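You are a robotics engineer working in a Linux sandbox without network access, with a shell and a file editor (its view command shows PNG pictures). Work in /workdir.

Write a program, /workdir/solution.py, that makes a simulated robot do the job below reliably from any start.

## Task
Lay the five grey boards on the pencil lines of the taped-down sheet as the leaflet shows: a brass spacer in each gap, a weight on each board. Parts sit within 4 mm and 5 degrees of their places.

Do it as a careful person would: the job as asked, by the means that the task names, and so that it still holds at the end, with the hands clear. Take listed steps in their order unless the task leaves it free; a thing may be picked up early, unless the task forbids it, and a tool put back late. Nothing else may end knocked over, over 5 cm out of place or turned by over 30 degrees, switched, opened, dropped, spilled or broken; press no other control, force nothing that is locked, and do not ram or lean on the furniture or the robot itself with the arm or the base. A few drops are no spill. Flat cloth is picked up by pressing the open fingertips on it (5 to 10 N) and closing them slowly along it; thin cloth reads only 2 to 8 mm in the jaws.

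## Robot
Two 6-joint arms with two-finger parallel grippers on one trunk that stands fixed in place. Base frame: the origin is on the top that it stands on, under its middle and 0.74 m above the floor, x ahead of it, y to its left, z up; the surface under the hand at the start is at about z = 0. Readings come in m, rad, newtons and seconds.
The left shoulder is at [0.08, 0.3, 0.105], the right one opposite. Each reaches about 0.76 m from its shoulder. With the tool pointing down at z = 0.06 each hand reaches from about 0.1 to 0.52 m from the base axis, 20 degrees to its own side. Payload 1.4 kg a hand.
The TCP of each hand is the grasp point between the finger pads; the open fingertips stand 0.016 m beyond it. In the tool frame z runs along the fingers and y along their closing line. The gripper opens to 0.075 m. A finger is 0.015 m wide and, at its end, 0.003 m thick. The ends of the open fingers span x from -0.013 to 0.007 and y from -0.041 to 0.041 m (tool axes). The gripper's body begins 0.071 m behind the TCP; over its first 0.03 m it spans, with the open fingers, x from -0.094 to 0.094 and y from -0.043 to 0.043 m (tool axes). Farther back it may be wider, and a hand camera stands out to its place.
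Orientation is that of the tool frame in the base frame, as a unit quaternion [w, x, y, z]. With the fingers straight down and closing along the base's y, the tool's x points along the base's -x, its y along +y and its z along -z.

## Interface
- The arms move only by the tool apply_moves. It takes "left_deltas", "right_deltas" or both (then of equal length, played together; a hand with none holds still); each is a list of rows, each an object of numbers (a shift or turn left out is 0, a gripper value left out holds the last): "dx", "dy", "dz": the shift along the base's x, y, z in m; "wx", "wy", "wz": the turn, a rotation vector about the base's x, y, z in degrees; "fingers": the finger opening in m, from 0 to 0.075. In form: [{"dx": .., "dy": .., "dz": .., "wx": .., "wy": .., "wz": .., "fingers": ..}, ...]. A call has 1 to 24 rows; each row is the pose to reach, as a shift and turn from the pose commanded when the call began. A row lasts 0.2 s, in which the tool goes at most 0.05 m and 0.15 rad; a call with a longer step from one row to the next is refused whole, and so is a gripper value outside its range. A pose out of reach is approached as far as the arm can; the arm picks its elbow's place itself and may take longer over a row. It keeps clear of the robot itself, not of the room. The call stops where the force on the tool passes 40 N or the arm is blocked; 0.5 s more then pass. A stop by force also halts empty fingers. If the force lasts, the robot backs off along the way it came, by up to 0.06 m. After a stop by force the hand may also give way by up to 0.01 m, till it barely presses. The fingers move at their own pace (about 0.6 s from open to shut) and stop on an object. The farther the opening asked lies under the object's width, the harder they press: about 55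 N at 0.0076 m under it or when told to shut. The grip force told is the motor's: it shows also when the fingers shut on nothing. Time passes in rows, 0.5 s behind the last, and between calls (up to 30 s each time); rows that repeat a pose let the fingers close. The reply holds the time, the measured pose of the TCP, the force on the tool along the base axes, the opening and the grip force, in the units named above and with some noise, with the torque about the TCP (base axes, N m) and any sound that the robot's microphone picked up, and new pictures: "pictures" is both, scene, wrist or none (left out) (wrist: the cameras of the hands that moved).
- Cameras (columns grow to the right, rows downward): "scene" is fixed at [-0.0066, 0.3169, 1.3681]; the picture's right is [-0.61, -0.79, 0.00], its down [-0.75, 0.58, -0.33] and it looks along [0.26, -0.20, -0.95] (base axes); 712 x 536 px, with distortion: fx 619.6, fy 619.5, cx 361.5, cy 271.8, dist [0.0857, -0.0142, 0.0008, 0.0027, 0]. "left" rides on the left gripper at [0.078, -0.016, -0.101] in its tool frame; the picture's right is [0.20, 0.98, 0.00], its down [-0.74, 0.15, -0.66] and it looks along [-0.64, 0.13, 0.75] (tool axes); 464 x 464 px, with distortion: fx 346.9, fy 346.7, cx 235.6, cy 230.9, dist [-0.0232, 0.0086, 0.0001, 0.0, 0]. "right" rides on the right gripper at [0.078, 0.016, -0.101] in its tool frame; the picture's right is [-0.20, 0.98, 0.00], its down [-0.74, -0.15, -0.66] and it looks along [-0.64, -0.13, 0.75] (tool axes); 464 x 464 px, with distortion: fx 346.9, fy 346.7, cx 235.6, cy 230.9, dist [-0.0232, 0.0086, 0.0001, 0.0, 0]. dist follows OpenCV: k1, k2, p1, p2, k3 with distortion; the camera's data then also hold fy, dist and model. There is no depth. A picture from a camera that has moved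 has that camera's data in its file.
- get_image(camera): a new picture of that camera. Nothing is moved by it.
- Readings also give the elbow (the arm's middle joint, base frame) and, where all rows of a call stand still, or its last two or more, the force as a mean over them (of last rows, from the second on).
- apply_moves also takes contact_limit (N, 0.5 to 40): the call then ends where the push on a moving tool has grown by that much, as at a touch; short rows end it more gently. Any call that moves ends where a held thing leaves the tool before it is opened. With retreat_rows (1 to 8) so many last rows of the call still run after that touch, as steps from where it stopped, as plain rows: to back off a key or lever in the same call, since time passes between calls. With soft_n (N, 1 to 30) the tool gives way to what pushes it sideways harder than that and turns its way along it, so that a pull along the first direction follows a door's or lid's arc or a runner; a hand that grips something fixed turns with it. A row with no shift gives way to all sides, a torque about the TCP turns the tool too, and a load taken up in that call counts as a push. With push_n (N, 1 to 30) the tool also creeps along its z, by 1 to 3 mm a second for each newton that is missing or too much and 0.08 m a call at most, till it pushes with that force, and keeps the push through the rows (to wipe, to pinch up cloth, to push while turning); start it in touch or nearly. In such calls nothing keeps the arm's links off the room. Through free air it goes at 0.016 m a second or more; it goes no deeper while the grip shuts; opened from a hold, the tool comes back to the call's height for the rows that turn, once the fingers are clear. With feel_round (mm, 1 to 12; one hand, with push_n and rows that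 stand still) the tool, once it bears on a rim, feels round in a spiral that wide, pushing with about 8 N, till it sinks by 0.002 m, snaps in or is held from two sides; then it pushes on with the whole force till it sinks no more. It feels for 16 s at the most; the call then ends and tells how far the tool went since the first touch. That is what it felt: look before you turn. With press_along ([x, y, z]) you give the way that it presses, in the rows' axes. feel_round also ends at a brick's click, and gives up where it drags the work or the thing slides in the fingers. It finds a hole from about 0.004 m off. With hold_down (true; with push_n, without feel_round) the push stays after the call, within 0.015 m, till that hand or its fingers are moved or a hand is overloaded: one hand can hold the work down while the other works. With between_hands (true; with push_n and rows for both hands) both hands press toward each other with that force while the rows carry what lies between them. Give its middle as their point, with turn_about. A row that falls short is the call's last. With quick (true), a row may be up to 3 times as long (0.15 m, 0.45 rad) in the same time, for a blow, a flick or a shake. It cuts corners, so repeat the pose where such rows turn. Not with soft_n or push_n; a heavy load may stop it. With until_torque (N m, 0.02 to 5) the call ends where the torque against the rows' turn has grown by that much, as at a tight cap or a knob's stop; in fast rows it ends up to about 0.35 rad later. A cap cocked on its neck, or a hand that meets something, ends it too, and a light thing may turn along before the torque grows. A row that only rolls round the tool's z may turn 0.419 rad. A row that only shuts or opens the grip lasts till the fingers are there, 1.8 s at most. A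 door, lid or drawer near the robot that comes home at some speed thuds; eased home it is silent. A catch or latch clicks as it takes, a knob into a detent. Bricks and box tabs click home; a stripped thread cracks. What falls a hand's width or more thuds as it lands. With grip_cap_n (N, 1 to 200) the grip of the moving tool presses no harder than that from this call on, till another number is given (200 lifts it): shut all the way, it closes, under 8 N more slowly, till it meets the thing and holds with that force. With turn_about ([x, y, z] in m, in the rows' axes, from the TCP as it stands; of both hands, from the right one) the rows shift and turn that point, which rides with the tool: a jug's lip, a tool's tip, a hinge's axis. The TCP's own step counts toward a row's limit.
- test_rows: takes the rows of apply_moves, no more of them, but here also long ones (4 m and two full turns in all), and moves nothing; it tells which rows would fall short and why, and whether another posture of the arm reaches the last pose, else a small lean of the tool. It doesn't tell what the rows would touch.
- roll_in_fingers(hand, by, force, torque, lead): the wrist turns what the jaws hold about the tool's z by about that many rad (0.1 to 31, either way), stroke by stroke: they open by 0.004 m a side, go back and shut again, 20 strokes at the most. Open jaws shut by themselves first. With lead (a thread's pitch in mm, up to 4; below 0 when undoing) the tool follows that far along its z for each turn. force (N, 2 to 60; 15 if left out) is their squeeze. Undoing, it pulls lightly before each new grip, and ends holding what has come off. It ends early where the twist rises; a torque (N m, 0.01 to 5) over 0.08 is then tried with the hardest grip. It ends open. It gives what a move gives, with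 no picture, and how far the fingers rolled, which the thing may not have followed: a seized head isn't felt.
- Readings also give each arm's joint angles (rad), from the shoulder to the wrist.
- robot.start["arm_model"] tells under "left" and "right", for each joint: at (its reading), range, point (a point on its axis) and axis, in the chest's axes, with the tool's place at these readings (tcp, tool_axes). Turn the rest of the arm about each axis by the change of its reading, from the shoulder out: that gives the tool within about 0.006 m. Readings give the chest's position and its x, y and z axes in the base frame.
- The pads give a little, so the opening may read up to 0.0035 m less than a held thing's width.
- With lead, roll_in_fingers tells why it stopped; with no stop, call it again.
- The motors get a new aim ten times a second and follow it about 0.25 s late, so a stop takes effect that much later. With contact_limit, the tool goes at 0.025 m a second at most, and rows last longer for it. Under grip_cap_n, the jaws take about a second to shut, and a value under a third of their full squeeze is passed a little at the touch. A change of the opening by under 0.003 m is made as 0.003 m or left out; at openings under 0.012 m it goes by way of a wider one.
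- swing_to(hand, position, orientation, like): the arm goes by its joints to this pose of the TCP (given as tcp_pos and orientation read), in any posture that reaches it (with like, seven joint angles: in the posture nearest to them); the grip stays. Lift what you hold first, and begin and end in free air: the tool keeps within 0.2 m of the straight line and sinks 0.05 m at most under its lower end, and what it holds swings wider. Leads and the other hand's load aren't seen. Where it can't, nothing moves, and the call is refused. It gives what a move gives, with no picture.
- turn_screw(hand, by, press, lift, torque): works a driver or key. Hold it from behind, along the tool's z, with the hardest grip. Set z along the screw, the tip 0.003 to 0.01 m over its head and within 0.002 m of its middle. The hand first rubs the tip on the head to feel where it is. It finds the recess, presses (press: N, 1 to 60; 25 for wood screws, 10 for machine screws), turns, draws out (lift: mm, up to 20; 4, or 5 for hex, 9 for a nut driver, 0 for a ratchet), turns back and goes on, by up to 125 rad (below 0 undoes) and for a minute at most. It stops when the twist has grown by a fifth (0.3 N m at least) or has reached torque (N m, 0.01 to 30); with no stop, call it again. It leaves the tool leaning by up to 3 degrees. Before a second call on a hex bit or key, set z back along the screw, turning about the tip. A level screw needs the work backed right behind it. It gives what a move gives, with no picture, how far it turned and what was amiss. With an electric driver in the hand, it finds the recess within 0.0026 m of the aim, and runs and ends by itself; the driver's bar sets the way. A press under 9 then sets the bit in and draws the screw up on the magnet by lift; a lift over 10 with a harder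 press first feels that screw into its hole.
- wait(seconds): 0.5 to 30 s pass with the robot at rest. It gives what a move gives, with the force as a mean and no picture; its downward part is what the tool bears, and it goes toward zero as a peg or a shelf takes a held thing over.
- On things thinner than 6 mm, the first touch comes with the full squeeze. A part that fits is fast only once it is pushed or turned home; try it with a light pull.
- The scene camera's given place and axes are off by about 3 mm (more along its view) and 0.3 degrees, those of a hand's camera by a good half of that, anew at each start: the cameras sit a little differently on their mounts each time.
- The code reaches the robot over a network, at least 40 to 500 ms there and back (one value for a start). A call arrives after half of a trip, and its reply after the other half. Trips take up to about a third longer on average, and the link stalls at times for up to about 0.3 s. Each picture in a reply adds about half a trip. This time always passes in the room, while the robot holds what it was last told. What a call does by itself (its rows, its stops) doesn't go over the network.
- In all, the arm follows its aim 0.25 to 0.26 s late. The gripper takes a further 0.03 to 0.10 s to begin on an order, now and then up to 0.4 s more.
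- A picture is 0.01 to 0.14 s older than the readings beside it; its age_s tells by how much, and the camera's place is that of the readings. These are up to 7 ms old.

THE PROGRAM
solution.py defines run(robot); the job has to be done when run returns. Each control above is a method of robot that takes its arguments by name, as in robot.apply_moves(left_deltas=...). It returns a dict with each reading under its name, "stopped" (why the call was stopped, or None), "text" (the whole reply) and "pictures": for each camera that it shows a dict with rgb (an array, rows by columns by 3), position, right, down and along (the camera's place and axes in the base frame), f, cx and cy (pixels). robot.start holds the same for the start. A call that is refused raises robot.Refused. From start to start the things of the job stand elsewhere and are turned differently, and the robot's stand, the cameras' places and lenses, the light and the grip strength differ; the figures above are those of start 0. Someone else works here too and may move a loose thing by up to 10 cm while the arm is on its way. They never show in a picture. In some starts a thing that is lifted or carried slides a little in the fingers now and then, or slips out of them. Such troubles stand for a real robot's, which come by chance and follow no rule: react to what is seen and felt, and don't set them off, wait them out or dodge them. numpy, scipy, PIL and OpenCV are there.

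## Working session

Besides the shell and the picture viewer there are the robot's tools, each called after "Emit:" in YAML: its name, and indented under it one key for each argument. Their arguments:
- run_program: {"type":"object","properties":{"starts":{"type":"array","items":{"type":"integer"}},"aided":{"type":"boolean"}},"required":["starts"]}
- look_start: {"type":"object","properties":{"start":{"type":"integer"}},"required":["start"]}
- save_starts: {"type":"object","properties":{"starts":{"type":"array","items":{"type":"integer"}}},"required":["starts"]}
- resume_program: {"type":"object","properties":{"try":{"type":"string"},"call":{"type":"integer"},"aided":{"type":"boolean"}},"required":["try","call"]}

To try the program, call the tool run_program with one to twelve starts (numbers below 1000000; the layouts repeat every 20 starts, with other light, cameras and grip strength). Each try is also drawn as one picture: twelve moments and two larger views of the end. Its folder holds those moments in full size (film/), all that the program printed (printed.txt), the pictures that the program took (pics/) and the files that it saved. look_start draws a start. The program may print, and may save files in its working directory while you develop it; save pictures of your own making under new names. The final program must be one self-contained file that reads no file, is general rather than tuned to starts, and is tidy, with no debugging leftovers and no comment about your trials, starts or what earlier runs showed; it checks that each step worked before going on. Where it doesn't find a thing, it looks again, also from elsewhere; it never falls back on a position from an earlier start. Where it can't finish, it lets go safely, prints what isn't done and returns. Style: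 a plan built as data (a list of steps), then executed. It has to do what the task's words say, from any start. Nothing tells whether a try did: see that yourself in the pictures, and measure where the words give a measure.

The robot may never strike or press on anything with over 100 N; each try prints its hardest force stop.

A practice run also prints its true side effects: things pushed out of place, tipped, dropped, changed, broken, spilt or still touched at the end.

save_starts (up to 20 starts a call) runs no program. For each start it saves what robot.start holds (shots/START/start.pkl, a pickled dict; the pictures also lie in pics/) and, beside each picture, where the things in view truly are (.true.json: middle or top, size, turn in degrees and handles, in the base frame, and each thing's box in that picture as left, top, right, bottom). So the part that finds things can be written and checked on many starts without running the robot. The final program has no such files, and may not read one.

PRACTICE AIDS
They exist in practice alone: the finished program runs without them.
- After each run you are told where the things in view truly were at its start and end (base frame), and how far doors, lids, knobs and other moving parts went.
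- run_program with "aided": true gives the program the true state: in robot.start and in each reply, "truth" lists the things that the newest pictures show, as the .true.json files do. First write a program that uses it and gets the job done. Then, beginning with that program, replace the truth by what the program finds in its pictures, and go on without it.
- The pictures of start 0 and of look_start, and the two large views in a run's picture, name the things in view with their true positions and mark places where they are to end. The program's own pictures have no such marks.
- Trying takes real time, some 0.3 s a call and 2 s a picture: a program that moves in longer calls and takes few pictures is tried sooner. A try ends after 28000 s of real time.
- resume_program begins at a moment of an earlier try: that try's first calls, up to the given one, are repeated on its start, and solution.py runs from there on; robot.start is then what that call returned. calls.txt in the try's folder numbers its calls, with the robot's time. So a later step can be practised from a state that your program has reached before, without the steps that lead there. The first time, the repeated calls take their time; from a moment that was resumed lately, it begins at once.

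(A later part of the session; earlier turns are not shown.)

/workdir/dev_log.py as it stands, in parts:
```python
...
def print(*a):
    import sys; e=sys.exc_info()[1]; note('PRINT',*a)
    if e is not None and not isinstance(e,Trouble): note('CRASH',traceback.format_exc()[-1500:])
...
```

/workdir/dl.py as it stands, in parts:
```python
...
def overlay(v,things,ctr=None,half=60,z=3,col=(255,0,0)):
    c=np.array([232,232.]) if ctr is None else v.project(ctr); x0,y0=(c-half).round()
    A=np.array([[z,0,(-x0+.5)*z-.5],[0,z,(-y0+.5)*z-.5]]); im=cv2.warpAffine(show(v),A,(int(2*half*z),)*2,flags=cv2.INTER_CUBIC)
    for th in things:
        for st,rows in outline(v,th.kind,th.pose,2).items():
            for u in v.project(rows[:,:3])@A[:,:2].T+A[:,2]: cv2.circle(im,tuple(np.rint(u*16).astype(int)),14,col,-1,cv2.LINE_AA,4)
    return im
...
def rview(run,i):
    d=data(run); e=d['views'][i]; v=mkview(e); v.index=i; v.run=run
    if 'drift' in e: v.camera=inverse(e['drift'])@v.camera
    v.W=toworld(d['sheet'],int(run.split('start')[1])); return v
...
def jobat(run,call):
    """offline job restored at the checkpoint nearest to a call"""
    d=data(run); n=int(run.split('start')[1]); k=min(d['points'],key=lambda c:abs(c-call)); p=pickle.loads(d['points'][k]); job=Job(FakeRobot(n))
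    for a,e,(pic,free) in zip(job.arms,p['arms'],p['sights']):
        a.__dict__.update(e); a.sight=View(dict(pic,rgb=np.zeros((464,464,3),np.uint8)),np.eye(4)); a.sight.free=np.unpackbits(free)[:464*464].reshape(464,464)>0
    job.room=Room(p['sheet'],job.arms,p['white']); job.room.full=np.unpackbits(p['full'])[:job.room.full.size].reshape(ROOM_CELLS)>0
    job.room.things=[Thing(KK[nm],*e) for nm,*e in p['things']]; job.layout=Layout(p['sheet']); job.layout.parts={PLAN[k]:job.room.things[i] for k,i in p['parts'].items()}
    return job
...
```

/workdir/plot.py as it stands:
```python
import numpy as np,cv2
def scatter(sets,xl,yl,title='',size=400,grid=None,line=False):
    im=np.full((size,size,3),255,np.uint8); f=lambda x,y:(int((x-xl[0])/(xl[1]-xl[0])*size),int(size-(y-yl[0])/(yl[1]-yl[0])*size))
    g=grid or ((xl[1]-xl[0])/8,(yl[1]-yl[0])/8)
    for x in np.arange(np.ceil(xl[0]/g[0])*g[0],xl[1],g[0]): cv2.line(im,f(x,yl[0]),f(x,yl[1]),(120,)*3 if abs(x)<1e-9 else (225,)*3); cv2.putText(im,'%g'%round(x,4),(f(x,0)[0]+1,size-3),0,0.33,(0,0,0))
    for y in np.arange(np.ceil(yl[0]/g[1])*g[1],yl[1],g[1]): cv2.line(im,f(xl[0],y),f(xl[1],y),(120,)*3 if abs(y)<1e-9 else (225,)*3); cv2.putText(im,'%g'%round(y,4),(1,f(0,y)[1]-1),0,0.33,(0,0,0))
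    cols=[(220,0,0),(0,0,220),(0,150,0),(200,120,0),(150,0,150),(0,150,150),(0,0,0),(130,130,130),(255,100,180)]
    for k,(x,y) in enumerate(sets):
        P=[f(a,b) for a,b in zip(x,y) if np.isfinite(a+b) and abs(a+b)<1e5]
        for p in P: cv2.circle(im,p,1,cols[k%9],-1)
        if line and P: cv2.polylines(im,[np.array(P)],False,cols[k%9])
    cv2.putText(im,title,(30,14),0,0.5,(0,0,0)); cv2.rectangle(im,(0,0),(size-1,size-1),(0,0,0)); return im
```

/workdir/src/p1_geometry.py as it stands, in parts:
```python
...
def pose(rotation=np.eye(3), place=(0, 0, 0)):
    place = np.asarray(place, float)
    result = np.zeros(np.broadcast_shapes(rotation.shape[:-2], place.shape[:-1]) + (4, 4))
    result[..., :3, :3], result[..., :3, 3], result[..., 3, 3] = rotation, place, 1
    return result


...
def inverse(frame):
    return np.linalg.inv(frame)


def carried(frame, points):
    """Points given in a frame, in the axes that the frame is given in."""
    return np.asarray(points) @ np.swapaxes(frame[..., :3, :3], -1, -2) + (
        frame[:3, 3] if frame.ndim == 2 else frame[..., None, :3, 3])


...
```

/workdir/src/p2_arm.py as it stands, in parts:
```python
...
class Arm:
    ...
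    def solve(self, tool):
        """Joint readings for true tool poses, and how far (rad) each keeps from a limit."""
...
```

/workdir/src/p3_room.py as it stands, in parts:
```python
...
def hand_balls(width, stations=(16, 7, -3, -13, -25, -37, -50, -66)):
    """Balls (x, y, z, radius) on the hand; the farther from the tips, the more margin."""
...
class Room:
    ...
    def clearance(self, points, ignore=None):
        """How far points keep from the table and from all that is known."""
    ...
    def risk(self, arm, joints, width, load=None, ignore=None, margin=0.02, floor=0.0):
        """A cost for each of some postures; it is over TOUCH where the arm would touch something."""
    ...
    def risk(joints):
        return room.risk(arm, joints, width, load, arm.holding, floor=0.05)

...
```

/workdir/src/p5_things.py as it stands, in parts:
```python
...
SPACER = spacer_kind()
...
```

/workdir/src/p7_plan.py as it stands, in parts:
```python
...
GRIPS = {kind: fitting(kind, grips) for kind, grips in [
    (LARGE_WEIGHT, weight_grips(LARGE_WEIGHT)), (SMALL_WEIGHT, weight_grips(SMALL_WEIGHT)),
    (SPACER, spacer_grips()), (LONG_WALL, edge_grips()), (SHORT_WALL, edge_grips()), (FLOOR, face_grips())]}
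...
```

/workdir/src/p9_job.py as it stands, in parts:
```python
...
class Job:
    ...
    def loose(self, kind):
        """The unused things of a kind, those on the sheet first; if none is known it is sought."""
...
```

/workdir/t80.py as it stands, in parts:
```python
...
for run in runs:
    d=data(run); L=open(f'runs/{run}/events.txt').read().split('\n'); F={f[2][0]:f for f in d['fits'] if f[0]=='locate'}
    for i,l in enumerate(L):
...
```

```bash
cd /workdir && cat > t81.py <<'E'
from dl import *
job=jobat('024_start150',421); room=job.room; th=job.loose(SPACER)[0]; G=GRIPS[SPACER]
print('sheet',room.sheet[:3,3],'local',carried(inverse(room.sheet),th.middle))
for arm in job.arms:
    for i,g in enumerate(G[-14:]):
        for S in SPACER.symmetries:
            tl=th.pose@S@g.tool
            if tl[2,2]>-0.3: continue
            j,s=arm.solve(tl[None]); b=hand_balls(g.opening); P=carried(tl,b[:,:3]); c=room.clearance(P,th)-b[:,3]; k=c.argmin()
            if s[0]>0.01: print(arm.name,i,'z',tl[:3,2].round(2),'slack',s.round(2),'risk',room.risk(arm,j,g.opening,ignore=th).round(),'clear %.0f'%(c[k]*1e3),(b[k,:3]*1e3).round(),(carried(inverse(room.sheet),P[k])*1e3).round())
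print(len(G),[g.width for g in G[-14:]])
v=rview('024_start150',157); w=rview('024_start150',158)
cv2.imwrite('v/a.png',np.hstack([overlay(x,[th],th.middle,130,2) for x in (v,w)])[...,::-1])
E
python3 t81.py
```

```text
sheet [0.37 0.   0.01] local [-0.04 -0.18 -0.  ]
left 12 z [ 0.03 -0.45 -0.89] slack [0.31] risk [1042.] clear -4 [ 7. 29.  7.] [ -13. -154.   -3.]
left 13 z [ 0.09 -0.66 -0.75] slack [0.83] risk [1061.] clear -5 [ 7. 29.  7.] [ -13. -152.   -5.]
right 0 z [ 0.65 -0.64 -0.42] slack [0.51] risk [1212.] clear -53 [-79.  35. -83.] [-105.  -61.  -37.]
right 1 z [ 0.66 -0.59 -0.46] slack [0.53] risk [1205.] clear -51 [-68.  51. -50.] [-104.  -94.  -48.]
right 2 z [ 0.48 -0.75 -0.46] slack [0.3] risk [1211.] clear -54 [-79.  35. -83.] [-100.  -60.  -38.]
right 3 z [ 0.49 -0.69 -0.52] slack [0.41] risk [1201.] clear -52 [-88.  52. -66.] [-111.  -70.  -49.]
right 4 z [ 0.5  -0.65 -0.57] slack [0.5] risk [1192.] clear -44 [-88.  52. -66.] [-116.  -68.  -41.]
right 5 z [ 0.32 -0.8  -0.51] slack [0.18] risk [1199.] clear -51 [-88.  52. -66.] [-112.  -72.  -48.]
right 6 z [ 0.32 -0.75 -0.58] slack [0.26] risk [1188.] clear -40 [-88.  52. -66.] [-116.  -68.  -37.]
right 7 z [ 0.31 -0.7  -0.64] slack [0.32] risk [1179.] clear -31 [-88.  52. -66.] [-118.  -66.  -27.]
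right 8 z [ 0.09 -0.66 -0.75] slack [0.22] risk [1119.] clear -8 [-13. -29.   7.] [ -15. -147.   -8.]
right 9 z [ 0.03 -0.45 -0.89] slack [0.39] risk [1077.] clear -6 [-13. -29.   7.] [ -14. -148.   -6.]
right 10 z [-0.03 -0.21 -0.98] slack [0.51] risk [1044.] clear -4 [-13. -29.   7.] [ -14. -149.   -3.]
right 11 z [-0.09  0.04 -1.  ] slack [0.61] risk [1049.] clear -5 [ -8. -27.  16.] [ -15. -155.  -11.]
right 12 z [ 0.03 -0.45 -0.89] slack [0.09] risk [1042.] clear -4 [ 7. 29.  7.] [ -13. -154.   -3.]
72 [0.02, 0.02, 0.02, 0.02, 0.02, 0.02, 0.02, 0.02, 0.026, 0.026, 0.026, 0.026, 0.026, 0.026]
```

View /workdir/v/a.png

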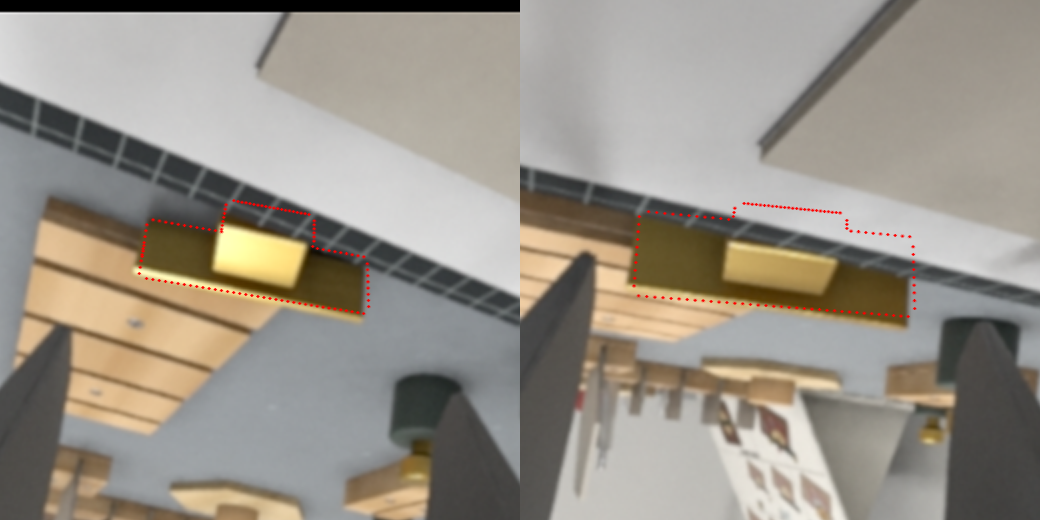

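```bash
cd /workdir && sed -i "s/for f in d\['fits'\] if/for f in d['fits'] or [] if/" t80.py && python3 t80.py 019 021 023 024; python3 ev.py 024_start156 380 480 200 | cut -c1-420
```

```text
tilt 0 31 way 4.0 over -0.41 0.81
tilt 1 8 way 3.1 over -0.6 0.59
tilt 2 2 way 1.6 over -0.98 0.18
tilt 3 4 way 3.5 over -0.93 0.66
tilt 4 12 way 3.5 over -0.54 0.59
tilt 7 8 way 5.3 over -0.17 0.49
tilt 8 9 way 8.8 over 0.07 1.13
tilt 9 1 way 1.0 over -0.26 0.0
tilt 14 19 way 2.2 over -0.27 0.79
tilt 15 7 way 1.8 over -0.61 0.82
tilt 20 3 way 3.1 over -0.67 0.74
tilt 21 13 way 6.7 over -0.36 0.71
floor [-1  0] 10 way 9.7 over -0.11 0.68
floor [ 0 -1] 28 way 8.2 over -0.31 0.8
floor [0 1] 10 way 5.1 over -0.44 1.0
floor [1 0] 9 way 3.1 over -0.4 0.86
long  [-1  0] 9 way 1.4 over -0.71 0.68
long  [ 0 -1] 3 way 1.5 over -0.75 0.73
long  [0 1] 7 way 1.9 over -0.32 0.46
long  [1 0] 2 way 1.3 over -0.1 0.25
short [-1  0] 7 way 1.0 over -0.61 0.78
short [ 0 -1] 13 way 0.8 over -0.52 0.52
short [0 1] 10 way 1.6 over 0.05 0.91
short [1 0] 9 way 1.1 over -0.83 0.64
[-1.7 -1.4 -1.  -0.4  0.1  0.6  1.5]
 stock14
382 spR: Rc12t28w26 l119(.62,3mm,1°) !the fingers did not get hold of the spacer stock14
401 spR: Rc16t1w26 l125(.92,1mm,1°) w25.5 p127(.80,1mm,1°) p128(.82,0mm,0°) put l129(.86,2mm,5°) => 0.63 [1.0 -1.5 0.2] [-4.9 -1.0 0.0]
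427 spN: Rc27t17w26 l131(.80,3mm,3°) <433 TEXT None right hand out of reach, approached as far as the arm can: row 20 (row 20: the arm would meet the robot's body; short by 0.025 m and 0.122 rad) 0.075 0.0497> !the right arm stopped short (out of reach) stock14
444 spN: Rc28t28w26 l137(.81,3mm,1°) <449 TEXT None right hand out of reach, approached as far as the arm can: row 22 (row 22: the arm would meet the robot's body; short by 0.017 m and 0.105 rad) 0.075 0.0497> !the right arm stopped short (out of reach) stock14
458 spN: Rc28t10w26 l142(.86,4mm,2°) w25.8 p144(.84,2mm,2°) p145(.85,2mm,1°) put
```

View /workdir/v/a.png

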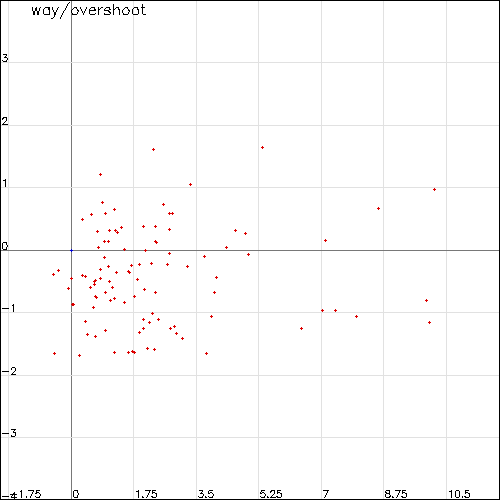

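```bash
cd /workdir && wc -l src/*.py && cat src/p9_job.py
```

```text
  113 src/p1_geometry.py
  273 src/p2_arm.py
  227 src/p3_room.py
  255 src/p4_view.py
  338 src/p5_things.py
  202 src/p6_look.py
  200 src/p7_plan.py
  206 src/p8_handle.py
  302 src/p9_job.py
 2116 total
# ---------------------------------------------------------------- the job

FAR, NEAR, LEFT, RIGHT = (1, 0), (-1, 0), (0, 1), (0, -1)
SIDES = {(0, 0): "middle", FAR: "far", NEAR: "near", LEFT: "left", RIGHT: "right"}


@dataclass(frozen=True)
class Lay:
    """Lay a part in the middle of the sheet, or on the side that `side` points to."""
    kind: Kind
    side: tuple = (0, 0)

    def __str__(self):
        return f"lay {self.kind.name} ({SIDES[self.side]})"


@dataclass(frozen=True)
class Look:
    """A step that moves no part; `way` names the method of Job that does it."""
    way: str
    what: str

    def __str__(self):
        return f"{self.way} {self.what}"


PLAN = [
    Look("find", "the sheet"),
    Look("calibrate", "the arms"),
    Look("survey", "the table"),
    Lay(FLOOR),
    Lay(LARGE_WEIGHT),
    Lay(LONG_WALL, RIGHT), Lay(LONG_WALL, LEFT),
    Lay(SHORT_WALL, FAR), Lay(SHORT_WALL, NEAR),
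    Look("review", "the boards"),
    Lay(SPACER, FAR), Lay(SPACER, LEFT), Lay(SPACER, RIGHT), Lay(SPACER, NEAR),
    Look("review", "the spacers"),
    Lay(SMALL_WEIGHT, FAR), Lay(SMALL_WEIGHT, LEFT),
    Lay(SMALL_WEIGHT, RIGHT), Lay(SMALL_WEIGHT, NEAR),
    Look("review", "the whole layout"),
]

TRIES = 14
EASE = 1.8 * MM  # the gaps are left this much wider than drawn, so that the spacers drop in


class Layout:
    """Where the parts belong on the sheet, and how well those that are there lie."""

    def __init__(self, sheet):
        self.sheet, self.parts = sheet, {}

    def keep_only(self, things):
        self.parts = {step: thing for step, thing in self.parts.items() if thing in things}

    def place(self, step):
        """A step's place as drawn; its y axis points away from the middle."""
        edge = np.abs(step.side) @ FLOOR_SIZE / 2
        wall = (edge + GAP + WALL_HEIGHT / 2, BOARD / 2)
        out, height = {FLOOR: (0, BOARD / 2), LARGE_WEIGHT: (0, BOARD), LONG_WALL: wall,
                       SHORT_WALL: wall, SPACER: (edge + GAP / 2, BOARD - 0.002),
                       SMALL_WEIGHT: (edge + GAP + 0.028, BOARD)}[step.kind]
        facing = about(Z, np.arctan2(-step.side[0], step.side[1]))
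        return self.sheet @ pose(facing) @ shift(0, out, height)

    def gap(self, side):
        """Where the floor's edge and the wall's edge pass the two ends of a spacer's place."""
        place, edges = self.place(Lay(SPACER, side)), []
        for step, sign in ((Lay(FLOOR), -1), (Lay(LONG_WALL if side[1] else SHORT_WALL, side), 1)):
            drawn = self.place(step)
            lies = nearest_like(self.parts[step], drawn) if step in self.parts else drawn
            ends = grid([-0.035, 0.035], [sign * GAP / 2], [0])
            edges.append(carried(inverse(place) @ lies @ inverse(drawn) @ place, ends)[:, 1])
        return np.array(edges)

    def goal(self, step):
        """A step's place, suited to where the boards before it have come to lie."""
        place = self.place(step)
        if step.kind in WALLS:
            out = self.gap(step.side)[0].mean() + GAP / 2 + EASE
            return place @ shift(0, np.clip(out, 0, 2.2 * MM), 0)
        if step.kind is SPACER:
            left, right = self.gap(step.side).mean(0)
            return place @ pose(about(Z, (right - left) / 0.07), [0, (left + right) / 2, 0])
        return place

    def offsets(self, step, frame):
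        """How far a part is tilted, turned (degrees) and shifted along and out (mm) from a pose."""
        off = difference(inverse(frame) @ nearest_like(self.parts[step], frame), np.eye(4))
        yaw = 0 if step.kind.stuff == "iron" else abs(off[2])
        return length(off[:2]) / DEG, yaw / DEG, abs(off[3]) / MM, abs(off[4]) / MM

    def miss(self, step):
        """The share of the allowed 4 mm and 5 degrees that a part uses up."""
        tilt, yaw, along, out = self.offsets(step, self.place(step))
        return max(np.hypot(along, out) / 4, yaw / 5, tilt / 8)

    def lies_well(self, step, leniency):
        """Whether a part lies well within its tolerance and leaves the next ones their room."""
        tilt, yaw, along, out = self.offsets(step, self.goal(step))
        if step.kind is FLOOR:
            fault = max(np.hypot(along, out) / 1.3, yaw / 0.9)
        elif step.kind.stuff == "card" and Lay(SPACER, step.side) not in self.parts:
            fault = max(along / 2, (out + 0.6 * yaw) / 1.3, tilt / 2)
        else:
            fault = 0
        return fault < 1 + leniency and self.miss(step) < min(0.7 + 0.3 * leniency, 0.9)


class Job:
    def __init__(self, robot):
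        self.robot, self.chance = robot, np.random.default_rng(0)
        self.arms = [Arm(robot, name) for name in ("left", "right")]
        self.room = self.layout = None
        self.arm = self.move = self.focus = None  # the arm, move and thing last worked with
        self.looks, self.tries, self.failures = set(), Counter(), Counter()

    def done(self, step):
        if isinstance(step, Look):
            return step in self.looks
        return self.layout and step in self.layout.parts and self.layout.parts[step].laid

    def execute(self, plan):
        """Work at the first step that is not done, again and again, until none is left."""
        upset = False
        while step := next((step for step in plan if not self.done(step)), None):
            if self.tries[step] > TRIES:
                raise Trouble(f"too many tries to {step}")
            try:
                if upset:
                    self.recover()
                    upset = False
                elif isinstance(step, Look):
                    getattr(self, step.way)()
                    self.looks.add(step)
                elif self.lay(step):
                    self.looks -= set(plan[plan.index(step):])
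                    self.tries[step] += 1
            except MISHAPS as trouble:
                print(f"{step}: {trouble}")
                upset = True
                self.tries[step] += 1
            if self.layout:
                self.layout.keep_only(self.room.things)

    # Getting ready.

    def find(self):
        """Draw both arms in, and find the sheet."""
        for arm in self.arms:
            rises = [raised(arm, arm.joints, rise) for rise in (0.03, 0.11) if arm.tool[2, 3] < 0.2]
            arm.follow([*rises, rest_posture(arm)])
        for scene, view in self.overviews():
            if (sheet := find_sheet(view)) is not None:
                self.room = Room(sheet, self.arms, paper_white(scene, sheet))
                self.layout = Layout(sheet)
                return
        raise Trouble("the sheet was not found")

    def calibrate(self):
        for arm in self.arms:
            if not arm.sight:
                calibrate(self.room, self.take(arm))

    def survey(self):
        search(self.room, self.arms, GRIPS, 1, self.chance)

    def overviews(self):
        """Scene views with the arms here and there, each with a view to seek the sheet in."""
        yield (scene_view(self.arms),) * 2
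        for by_hand, arm, bearing in itertools.product((False, True), self.arms, (-40, -65)):
            arm.follow([rest_posture(arm, bearing * DEG)])
            scene = scene_view(self.arms)
            view = hand_view(arm) if by_hand else scene
            arm.follow([rest_posture(arm)])
            yield scene, view

    def take(self, arm):
        """Make this the working arm; the other one gets out of its way."""
        for other in self.arms:
            if other is not arm:
                park(self.room, other)
        self.arm = arm
        return arm

    # Doing a step.

    def lay(self, step):
        """Do the next thing that a step needs; tells whether that was to move its part."""
        thing = self.layout.parts.get(step) or self.adopt(step)
        if thing and not thing.measured:
            self.measure(thing)
        elif thing and self.layout.lies_well(step, min(0.1 * self.tries[step], 0.6)):
            thing.laid = True
        else:
            self.advance(step)
            return True
        return False

    def adopt(self, step):
        """Take a loose thing for a step's part if it lies near enough to be pushed or left."""
        place = self.layout.place(step)
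        for thing in self.loose(step.kind):
            off = difference(nearest_like(thing, place), place)
            near = length(off[3:]) < 0.012 and length(off[:3]) < 12 * DEG
            if near or thing.kind is FLOOR and thing.flat and self.room.ground(thing.middle):
                self.layout.parts[step] = thing
                return thing
        return None

    def advance(self, step):
        """Bring a part to its place or nearer to it."""
        def whim(arm, grips):
            return (self.chance.uniform(0, 3 * self.tries[step], len(grips))
                    + [10 * self.failures[step, arm, grip] for grip in grips])

        room, goal, parts = self.room, self.layout.goal(step), self.layout.parts
        self.focus = thing = parts.get(step)
        if thing and thing.flat and (how := best_push(room, self.arms, thing, goal, whim)):
            push(room, self.take(how[0]), thing, *how[1:])
            return
        things = [thing] if thing else self.loose(step.kind)
        self.focus = self.chance.choice(things)
        self.move = move = best_move(room, self.arms, things, goal, whim)
        self.focus = move.thing
        self.take(move.arm)
        parts.pop(step, None)
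        try:
            if pick(room, move):
                put(room, move.arm, move.goal, move.final, self.chance)
                if move.final:
                    parts[step] = move.thing
        except Trouble:
            self.failures[step, move.arm, move.grip] += 1
            raise

    def measure(self, thing):
        """Measure a part on the sheet closely, with the arm that has the better view."""
        self.focus = thing
        options = {arm: overlooks(self.room, arm, thing) for arm in self.arms}
        arm = min(self.arms, key=lambda arm: options[arm][0] + 3 * (arm is not self.arm))
        reach = 0.008 if len(self.layout.parts) > 1 else 0.03
        locate(self.room, self.take(arm), thing, options[arm][1], reach,
               0.002 if thing.kind is SPACER else 0.3 * MM)

    def loose(self, kind):
        """The unused things of a kind, those on the sheet first; if none is known it is sought."""
        for thoroughness in range(4):
            things = [thing for thing in self.room.things
                      if thing.kind is kind and thing not in self.layout.parts.values()]
            if things:
                return [thing for thing in things if self.room.ground(thing.middle)] or things
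            if thoroughness < 3:
                search(self.room, self.arms, [kind], thoroughness, self.chance)
        raise Trouble(f"no {kind.name} was found")

    def look_about(self, middle, radius):
        spots = grid(*[np.arange(-4, 5) * radius / 4] * 2, [0])
        spots = middle * [1, 1, 0] + spots[length(spots) < 1.05 * radius]
        look_round(self.room, self.arms, spots, np.full(len(spots), 1.8), (0.22, 0.28), self.chance)

    def review(self):
        """Look over all that is laid; what seems to have moved is no longer done."""
        self.look_about(self.room.sheet[:3, 3], 0.11)

    # When something goes wrong.

    def empty_hands(self):
        """Set down what a hand still holds, open the fingers and get them clear."""
        for arm in self.arms:
            if arm.holding and not still_held(arm):
                arm.holding = None
            if arm.holding:
                with suppress(*MISHAPS):
                    put(self.room, arm, self.move.goal, False, self.chance)
            if arm.holding:
                put_down_anywhere(self.room, arm)
            if arm.tool[2, 3] < 0.1:
                arm.relax()
                arm.grip(min(arm.width + 0.008, WIDEST))
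                arm.follow([raised(arm, arm.joints, 0.04)])

    def recover(self):
        """Empty the hands, and look what has become of the thing last worked with."""
        self.empty_hands()
        if self.focus:
            self.look_about(self.focus.middle, 0.12)


def run(robot):
    job = Job(robot)
    try:
        job.execute(PLAN)
    except Trouble as trouble:
        print(f"Giving up: {trouble}.")
    with suppress(*MISHAPS):
        job.empty_hands()
    for arm in job.arms if job.room else ():
        with suppress(*MISHAPS):
            park(job.room, arm)
    left = [str(step) for step in PLAN if not job.done(step)]
    print("Not done: " + ", ".join(left) + "." if left else "All steps are done.")
```

```bash
cd /workdir && cat src/p7_plan.py src/p8_handle.py
```

```text
# ---------------------------------------------------------------- choosing how to move a thing

APPROACH, LIFT, RELAY_COST = 0.028, 0.022, 12
TIP_HALF_WIDTH = 7.2 * MM


@dataclass(eq=False)
class Grip:
    """A tool pose in a thing's frame, the width between the pads and the opening to come with."""
    tool: np.ndarray
    width: float
    opening: float
    cost: float


def from_above(point, lowest, yaw, pitch):
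    """A tool pose aimed at a point, with the fingertips reaching down to a given height."""
    rotation = about(Z, yaw * DEG) @ about(Y, -pitch * DEG) @ DOWN
    tips = grid(FINGER[0, 3:], [0], FINGER[0, :1]) @ rotation[2]
    return pose(rotation, point + rotation[:, 2] * (lowest - point[2] - tips.min()) / rotation[2, 2])


def side_grips(kind, point, width, lowest):
    """Grips for a thing that lies on its side."""
    rest = kind.rests[-1]
    return [Grip(inverse(rest) @ from_above(carried(rest, point), lowest, yaw, pitch), width,
                 min(width + 0.022, WIDEST), 6 + (pitch / 25) ** 2)
            for yaw in (-90, 90) for pitch in range(-45, 46, 15)]


def weight_grips(kind):
    by_knob = [Grip(from_above(0.04 * Z, 0.03, 0, pitch), 0.018, 0.04, (pitch / 25) ** 2)
               for pitch in (-45, -30, -15, 0, 10, 20, 30, 38, 45, 50, 55, 60)]
    return by_knob + side_grips(kind, 0.016 * Z, kind.solids[0].size[0], 0.006)


def spacer_grips():
    ways = [(0, 0.012, 0.04, 0), (0, 0.012, 0.028, 3), (90, 0.026, 0.048, 6)]
    lowest = {pitch: np.interp(pitch, [35, 52], [0.008, 0.013])
              for pitch in (-40, -28, -18, -9, 0, 9, 18, 28, 36, 43, 48, 52)}
    square = [Grip(from_above(0.018 * Z, low, yaw, pitch), width, opening, cost + (pitch / 25) ** 2)
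              for yaw, width, opening, cost in ways for pitch, low in lowest.items()]
    askew = [Grip(from_above(0.018 * Z, lowest[pitch], yaw, pitch), 0.02, 0.048,
                  20 + 20 * abs(np.sin(2 * yaw * DEG)))
             for yaw in (-75, -60, -45, -30, -15, 15, 30, 45, 60, 75) for pitch in (43, 48, 52)]
    return square + askew + side_grips(SPACER, 0.0175 * Z, 0.026, 0.002)


def edge_grips():
    return [Grip(from_above(along * X, -0.005, 0, pitch), WALL_HEIGHT, 0.066,
                 (pitch / 15) ** 2 + (along / 0.015) ** 2)
            for along in (-0.03, -0.015, 0, 0.015, 0.03) for pitch in range(-30, 41, 10)]


def face_grips():
    return [Grip(pose(about(Z, lean * DEG) @ about(X, (90 + askew) * DEG), [along, FLOOR_SIZE[1] / 2 - 0.003, 0]),
                 BOARD, 0.04, (lean / 25) ** 2 + (along / 0.02) ** 2 + askew ** 2 / 4)
            for along in np.linspace(-0.048, 0.048, 5) for lean in range(-50, 51, 10) for askew in (-7, -4, 0, 4, 7)]


def pushing_grips(kind, outward):
    """Both fingertips on the ground, touching the edge of a flat board that faces some way.

    They stand nearly upright, for slanting fingers would ride up on the board.
    """
    half, span = np.abs([outward, np.cross(outward, Z)]) @ kind.solids[0].size * [0.5, 1]
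    opening, grips = min(span - 0.014, WIDEST), []
    for flip, pitch in ((0, 0), (0, 7), (0, 14), (0, 20), (180, 0), (180, 4)):
        tool = from_above(0 * X, -BOARD / 2, np.arctan2(outward[1], outward[0]) / DEG + flip, pitch)
        tip = carried(tool, FINGER[0, 0] * Z)
        grips.append(Grip(shift((half + TIP_HALF_WIDTH - tip @ outward) * outward) @ tool,
                          opening, opening, (pitch / 12) ** 2 + flip / 60))
    return grips


def fitting(kind, grips):
    """The grips in which the open hand is clear of the thing itself."""
    def away(grip):
        points = carried(grip.tool, hand_balls(grip.opening, np.arange(16, -66, -1))[:, :3])
        return min(solid.distance(points).min() for solid in kind.solids)

    return [grip for grip in grips if away(grip) > 0.002]


GRIPS = {kind: fitting(kind, grips) for kind, grips in [
    (LARGE_WEIGHT, weight_grips(LARGE_WEIGHT)), (SMALL_WEIGHT, weight_grips(SMALL_WEIGHT)),
    (SPACER, spacer_grips()), (LONG_WALL, edge_grips()), (SHORT_WALL, edge_grips()), (FLOOR, face_grips())]}


def access(room, arm, tools, openings, thing):
    """What it costs an arm to come in to tool poses and to rise from them."""
    tips = fingertips(tools, 0.05)
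    lifts = np.clip((room.ground(tips) + 0.003 - tips[..., 2]).max(-1), 0, 0.006)
    if thing.kind.stuff == "card":
        lifts = 0.008 * (tools[..., 2, 3] < 0.08)
    tools = shift(np.multiply.outer(lifts, Z)) @ tools
    inner, outer, upper = (arm.solve(frames) for frames in
                           (tools, tools @ shift(0, 0, -0.018), shift(0, 0, LIFT) @ tools))
    slack = np.min([inner[1], outer[1], upper[1]], axis=0)
    costs, openings = np.full(slack.shape, np.inf), np.broadcast_to(openings, slack.shape)
    for opening in np.unique(openings[slack > 0.015]):
        chosen = (slack > 0.015) & (openings == opening)
        risks = [room.risk(arm, joints[chosen], opening, ignore=thing) for joints, _ in (inner, outer)]
        costs[chosen] = np.maximum(*risks) + 0.3 / slack[chosen]
    return np.where(costs < TOUCH, costs, np.inf)


def grip_costs(room, arm, thing, frames, grips, letting_go=False):
    """For each pose of a thing and each grip, the least cost and the tool pose that has it."""
    tools = (np.asarray(frames)[:, None] @ thing.kind.symmetries)[:, :, None] @ [g.tool for g in grips]
    if letting_go:
        costs = access(room, arm, tools, [release_opening(thing.kind, g.width) for g in grips], thing)
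    else:
        costs = access(room, arm, tools, [g.opening for g in grips], thing)
        costs += [g.cost for g in grips]
    best = costs.argmin(1)[:, None]
    return costs.min(1), np.take_along_axis(tools, best[..., None, None], 1)[:, 0]


def release_opening(kind, width):
    return min(width + (0.005 if kind.stuff == "card" else 0.01), WIDEST)


def set_downs(kind, goal, exact=True):
    """Poses in which a thing may be let go so that it comes to lie at a goal, with their costs.

    The floor board is set on one edge; what is only parked may rock upright by itself.
    """
    if kind is FLOOR:
        rims = [goal[:3, :3] @ (way * [*FLOOR_SIZE, 0]) / 2 for way in (X, Y, -X, -Y)]
        tilts = [(rim, angle) for rim in rims for angle in (24, 30)]
    elif kind is SPACER and not exact and goal[2, 2] > 0.9:
        tilts = [(goal[:3, 1] * sign * 0.006, angle) for sign, angle in ((1, 0), (1, 25), (-1, 25))]
    else:
        return goal[None], np.zeros(1)
    frames = [turned(goal, goal[:3, 3] + rim, about(unit(np.cross(Z, rim)), angle * DEG)) for rim, angle in tilts]
    return np.array(frames), np.array([angle / 4 for _, angle in tilts])


def drop_costs(room, arm, thing, goal, grips, exact=True):
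    frames, extra = set_downs(thing.kind, goal, exact)
    return (grip_costs(room, arm, thing, frames, grips, True)[0] + extra[:, None]).min(0)


def relay_spots(room, thing, lying):
    """Free places on the corners of the sheet, where a thing can be parked and taken anew."""
    yaws = range(0, 360, 45) if lying else range(0, 180, 30 if thing.kind is SPACER else 180)
    spots = pose(place=grid([-0.108, 0.108], [-0.105, 0.105], [0]))[:, None] @ pose(about(Z, np.array(yaws) * DEG))
    others = [other.middle for other in room.things if other is not thing and not other.laid]
    return [spot @ thing.kind.rests[-lying] for spot in room.sheet @ spots.reshape(-1, 4, 4)
            if all(length(middle - spot[:3, 3]) > 0.075 for middle in others)]


@dataclass
class Move:
    """Which arm takes which thing how, and where it puts it; `final` unless it is only parked."""
    cost: float
    arm: Arm
    thing: Thing
    grip: Grip
    tool: np.ndarray
    goal: np.ndarray
    final: bool


def best_move(room, arms, things, goal, whim):
    """The easiest way to bring one of some like things to a goal, or nearer to it.

    `whim(arm, grips)` gives further costs, so that what went wrong is not tried again and again.
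    """
    model, moves = things[0], []
    grips = GRIPS[model.kind]
    picks = {(arm, thing): grip_costs(room, arm, thing, [thing.pose], grips) for arm in arms for thing in things}
    to_go = {arm: np.full(len(grips), np.inf) for arm in arms}

    def offer(target, further):
        for arm in arms:
            drops = drop_costs(room, arm, model, target, grips, target is goal) + further
            to_go[arm] = np.minimum(to_go[arm], drops)
            for thing in things:
                costs, tools = picks[arm, thing]
                total = costs[0] + drops + whim(arm, grips)
                best = total.argmin()
                moves.append(Move(total[best], arm, thing, grips[best], tools[0, best], target, target is goal))

    offer(goal, 0)
    ideal = min(costs.min() for costs, _ in picks.values()) + min(costs.min() for costs in to_go.values())
    for lying, bearable in ((0, ideal + RELAY_COST), (1, 80)):
        if model.kind.stuff != "card" and min(move.cost for move in moves) > bearable and ideal < np.inf:
            spots = relay_spots(room, model, lying)
            onward = [(grip_costs(room, arm, model, spots, grips)[0] + to_go[arm]).min(1) for arm in arms]
            onward = np.min(onward, axis=0) + RELAY_COST
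            for index in np.argsort(onward)[:np.isfinite(onward).sum()]:
                offer(spots[index], onward[index])
    move = min(moves, key=lambda move: move.cost)
    if move.cost == np.inf:
        raise Trouble(f"no way was found to move a {model.kind.name}")
    return move


# ---------------------------------------------------------------- handling things

SQUEEZE = {LARGE_WEIGHT: 40, SMALL_WEIGHT: 30, SPACER: 30, FLOOR: 20, LONG_WALL: 10, SHORT_WALL: 10}
PRESS = 2 * MM  # the arm gives by about a millimetre for each newton
RUN_UP = 0.006
HOLD_SPREAD = np.array([1.5 * DEG, 4 * DEG, 1 * DEG, 1.5 * MM, 0.5 * MM, 1.5 * MM])


def above_ground(room, tool, width, least):
    """The tool pose, raised as far as needed to keep the fingertips so high over the ground."""
    tips = fingertips(tool, width)
    return shift(0, 0, max((room.ground(tips) + least - tips[:, 2]).max(), 0)) @ tool


def standoff(arm, tool):
    """The pose from which the fingers come in: as far back along them as the arm can go."""
    tools = tool @ shift(np.outer(np.linspace(-APPROACH, -0.014, 5), Z))
    return tools[np.argmax(arm.solve(tools)[1] > 0.01)]


def come_in(room, arm, tool, opening, aim):
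    """Bring the open fingers in along a tool pose, and end with an aim at or below it."""
    travel(room, arm, arm.postures(standoff(arm, tool)), opening)
    arm.settle(tool @ shift(0, 0, -0.014), 2.5 * MM)
    arm.ease(line(arm.tool, aim, 0.003), shake=1.3, rest=4)
    if length(difference(tool, arm.tool)[3:]) > 0.007:
        raise Trouble(f"the {arm.name} fingers met something")


def into_gap(room, thing, tool, opening):
    """The tool pose, shifted sideways if a fingertip would else come down on another board."""
    offsets = np.linspace(-0.007, 0.007, 29)
    tools = tool @ shift(np.outer(offsets, Y))
    faces = np.outer([-1, 1], opening / 2 + FINGER[0, 1:3]).ravel()
    tips = carried(tools, grid(FINGER[0, 3:], faces, FINGER[0, :1]))
    away = [board.kind.solids[0].distance(carried(inverse(board.pose), tips) * [1, 1, 0]).min(1)
            for board in room.things if board.flat or board is thing]
    return tools[(np.minimum(np.min(away, axis=0), 0.003) - 0.05 * np.abs(offsets)).argmax()]


def squared(held):
    """A pose in the tool frame, after the pads have turned and centred the thing between them."""
    axis = held[:3, np.abs(held[1, :3]).argmax()]
    normal = np.cross(axis, Y) * np.sign(axis[1])
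    held = pose(about(unit(normal), np.arcsin(length(normal)))) @ held
    return shift(0, -held[1, 3], 0) @ held


def pick(room, move):
    """Take hold of a thing and lift it; tells False if, seen closely, it needs another grip."""
    arm, thing, grip = move.arm, move.thing, move.grip
    grasp = inverse(thing.pose) @ move.tool
    drift = locate(room, arm, thing, close_ups(room, arm, thing, move.tool))
    tool = thing.pose @ grasp
    if access(room, arm, tool[None], grip.opening, thing)[0] == np.inf:
        return False
    tool = drift @ (into_gap(room, thing, tool, grip.opening) if thing.flat else tool)
    thing.measured = False
    come_in(room, arm, above_ground(room, tool, grip.opening, 0), grip.opening,
            above_ground(room, tool, grip.opening, -2 * MM))
    held = inverse(arm.tool) @ drift @ thing.pose
    arm.grip(0, grip_cap_n=SQUEEZE[thing.kind])
    if not max(0.5 * grip.width - 0.004, 0.0008) < arm.width < 1.4 * grip.width + 0.004:
        raise Trouble(f"the fingers did not get hold of the {thing.kind.name}")
    arm.holding, arm.held = thing, squared(held)
    arm.ease(line(arm.tool, shift(0, 0, LIFT) @ arm.tool, 0.004), shake=1.0, rest=0)
    return True


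def check_hold(room, arm, chance):
    """Measure how the thing sits in the fingers, for it may slide; gives the look's drift."""
    view, drift = sight(room, arm)
    kind, view = arm.holding.kind, unblocked(room, [view], arm.holding)[0]
    views = [view.but(camera=arm.mount(), doubt=0.05 * MM)]
    held, borne = fit(Thing(kind, arm.held), views, HOLD_SPREAD, 0.005, 0 * X)
    for _ in range(20 * (borne < 0.5)):
        slid = nudged(np.eye(4), chance.normal(0, 3 * HOLD_SPREAD) * [0, 1, 0, 1, 0, 1]) @ arm.held
        other, better = fit(Thing(kind, slid), views, HOLD_SPREAD, 0.008, 0 * X)
        if better > max(borne + 0.1, 0.55):
            held, borne = other, better
    if borne > 0.35:
        arm.held, arm.holding.pose = held, arm.tool @ held
    return drift


def release_pose(room, arm, goal, exact):
    """The best tool pose in which to let go of the held thing."""
    thing = arm.holding
    frames, extra = set_downs(thing.kind, goal, exact)
    tools = frames[:, None] @ thing.kind.symmetries @ inverse(arm.held)
    costs = access(room, arm, tools, release_opening(thing.kind, arm.width), thing) + extra[:, None]
    costs += 2 * length(difference(tools, arm.tool)[..., :3]) / (1 + 20 * length(goal[:3, 3] - thing.middle))
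    if costs.min() == np.inf:
        raise Trouble(f"the {thing.kind.name} cannot be set down as it is held")
    return tools[np.unravel_index(costs.argmin(), costs.shape)]


def put(room, arm, goal, exact, chance):
    """Set the held thing down and withdraw."""
    thing, drift = arm.holding, np.eye(4)
    travel(room, arm, raised(arm, arm.postures(release_pose(room, arm, goal, exact)), 0.035))
    if thing.kind is not FLOOR:
        drift = check_hold(room, arm, chance)
    tool = release_pose(room, arm, goal, exact)
    if length(difference(tool, arm.tool)[:3]) > 15 * DEG:
        travel(room, arm, raised(arm, arm.postures(tool), 0.035))
    arm.settle(shift(0, 0, 0.009) @ drift @ above_ground(room, tool, arm.width, 0))
    if thing.kind is not FLOOR:
        drift = check_hold(room, arm, chance)
        tool = release_pose(room, arm, goal, exact)
    tool = drift @ above_ground(room, shift(0, 0, -1.5 * MM) @ tool, arm.width, 0.5 * MM)
    over = shift(0, 0, arm.tool[2, 3] - tool[2, 3]) @ tool
    arm.ease([over, over, *line(over, tool, 0.0015)], shake=1.3, rest=5)
    let_go(room, arm)
    thing.pose = goal if exact else inverse(drift) @ thing.pose


def let_go(room, arm):
    thing, arm.holding = arm.holding, None
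    arm.relax()
    if thing.kind is FLOOR and abs(arm.tool[2, 1]) > 0.5:
        slip_out(room, arm)
    else:
        arm.grip(release_opening(thing.kind, arm.width + 0.001))
        arm.glide(standoff(arm, arm.tool), 0.006)


def slip_out(room, arm):
    """Lower the floor board's near edge on the lower finger, and draw that out from under it."""
    tool = arm.tool
    arm.glide(above_ground(room, tool, WIDEST, 2 * MM), fingers=WIDEST)
    arm.grip(WIDEST)
    tips = fingertips(tool, WIDEST)
    tip, ahead = tips[tips[:, 2].argmin()], unit(tool[:3, 2] * [1, 1, 0])
    pitched = turned(tool, tip, about(np.cross(Z, ahead), np.array([20, 14, 8, 0]) * DEG))
    pitched = pitched[np.argmax(arm.solve(shift(0, 0, 0.02) @ pitched)[1] > 0.03)]
    pitched = above_ground(room, shift(0, 0, -0.02) @ pitched, WIDEST, 2 * MM)
    arm.glide(pitched)
    arm.glide(shift(-0.03 * ahead) @ pitched, 0.008)
    arm.glide(shift(-0.035 * ahead + 0.025 * Z) @ pitched)


def still_held(arm):
    """Whether the fingers, shut anew, still stop on something."""
    arm.grip(0)
    return arm.width > (0.0008 if arm.holding.kind is FLOOR else 0.004)


def put_down_anywhere(room, arm):
    """Lower the held thing until it touches whatever is under it, and let go."""
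    lowest = np.vstack(arm.holding.hulls())[:, 2].min()
    with suppress(Trouble):
        arm.glide(shift(0, 0, room.ground(arm.tool[:3, 3]) - lowest) @ arm.tool, contact_limit=15)
    let_go(room, arm)


def nearest_like(thing, goal):
    """Of the poses that look the same as the thing's, the one nearest to a goal."""
    frames = thing.pose @ thing.kind.symmetries
    return frames[length(difference(frames, goal)[:, :3]).argmin()]


def best_push(room, arms, thing, goal, whim):
    """The arm, grip, edge and end pose of a push that helps a flat board to a goal, or None.

    A board that has little way to go but is askew is pushed past its goal, to be pushed back.
    """
    off = difference(inverse(goal) @ nearest_like(thing, goal), np.eye(4)) * [0, 0, 1, 1, 1, 0]
    thing.pose, yaw = goal @ nudged(np.eye(4), off), np.clip(-off[2], -0.4, 0.4)
    edges, pushes = np.array([X, Y, -X, -Y]), []
    beyond = edges @ about(Z, -off[2]) @ off[3:]
    ways = np.maximum(beyond, (0.2 * abs(yaw) + beyond) / 2)
    for outward, way in zip(edges, ways):
        if way < 0.5 * ways.max():
            continue
        end = thing.pose @ pose(about(Z, yaw), -way * outward)
        grips = pushing_grips(thing.kind, outward)
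        tools = np.array([thing.pose @ shift(RUN_UP * outward), end])[:, None] @ [g.tool for g in grips]
        tips = fingertips(shift(0, 0, 1.5 * MM) @ tools[0], grips[0].opening)
        blocked = room.clearance(tips, thing).min(-1) < 0.5 * MM
        for arm in arms:
            costs = access(room, arm, tools, grips[0].opening, thing).sum(0) + whim(arm, grips)
            costs += np.where(blocked, np.inf, [grip.cost for grip in grips]) - 40 * np.sqrt(way / MM)
            pushes.append((costs.min(), arm, grips[costs.argmin()], outward, end))
    cost, *how = min(pushes, key=lambda entry: entry[0])
    return how if cost < np.inf else None


def push(room, arm, thing, grip, outward, end):
    """Push a flat board by one edge with both fingertips."""
    drift = locate(room, arm, thing, close_ups(room, arm, thing, thing.pose @ grip.tool))
    start, thing.measured = drift @ thing.pose @ shift(RUN_UP * outward) @ grip.tool, False
    come_in(room, arm, start, grip.opening, shift(0, 0, -PRESS) @ start)
    target, ahead = drift @ end @ grip.tool, -end[:3, :3] @ outward
    last, aim = shift(0, 0, -PRESS) @ start, shift(-MM * ahead - PRESS * Z) @ target
    for _ in range(6):
        arm.ease(line(last, aim, 0.002), shake=1.0, rest=4)
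        rest = difference(target, arm.tool) * [0, 0, 1, 1, 1, 0]
        if rest[3:] @ ahead < 0.4 * MM:
            break
        last, aim = aim, nudged(aim, 0.8 * rest)
    arm.glide(shift(-0.004 * ahead + 0.003 * Z) @ arm.tool, 0.003)
    arm.glide(standoff(arm, arm.tool), 0.006)
    thing.pose = end
```

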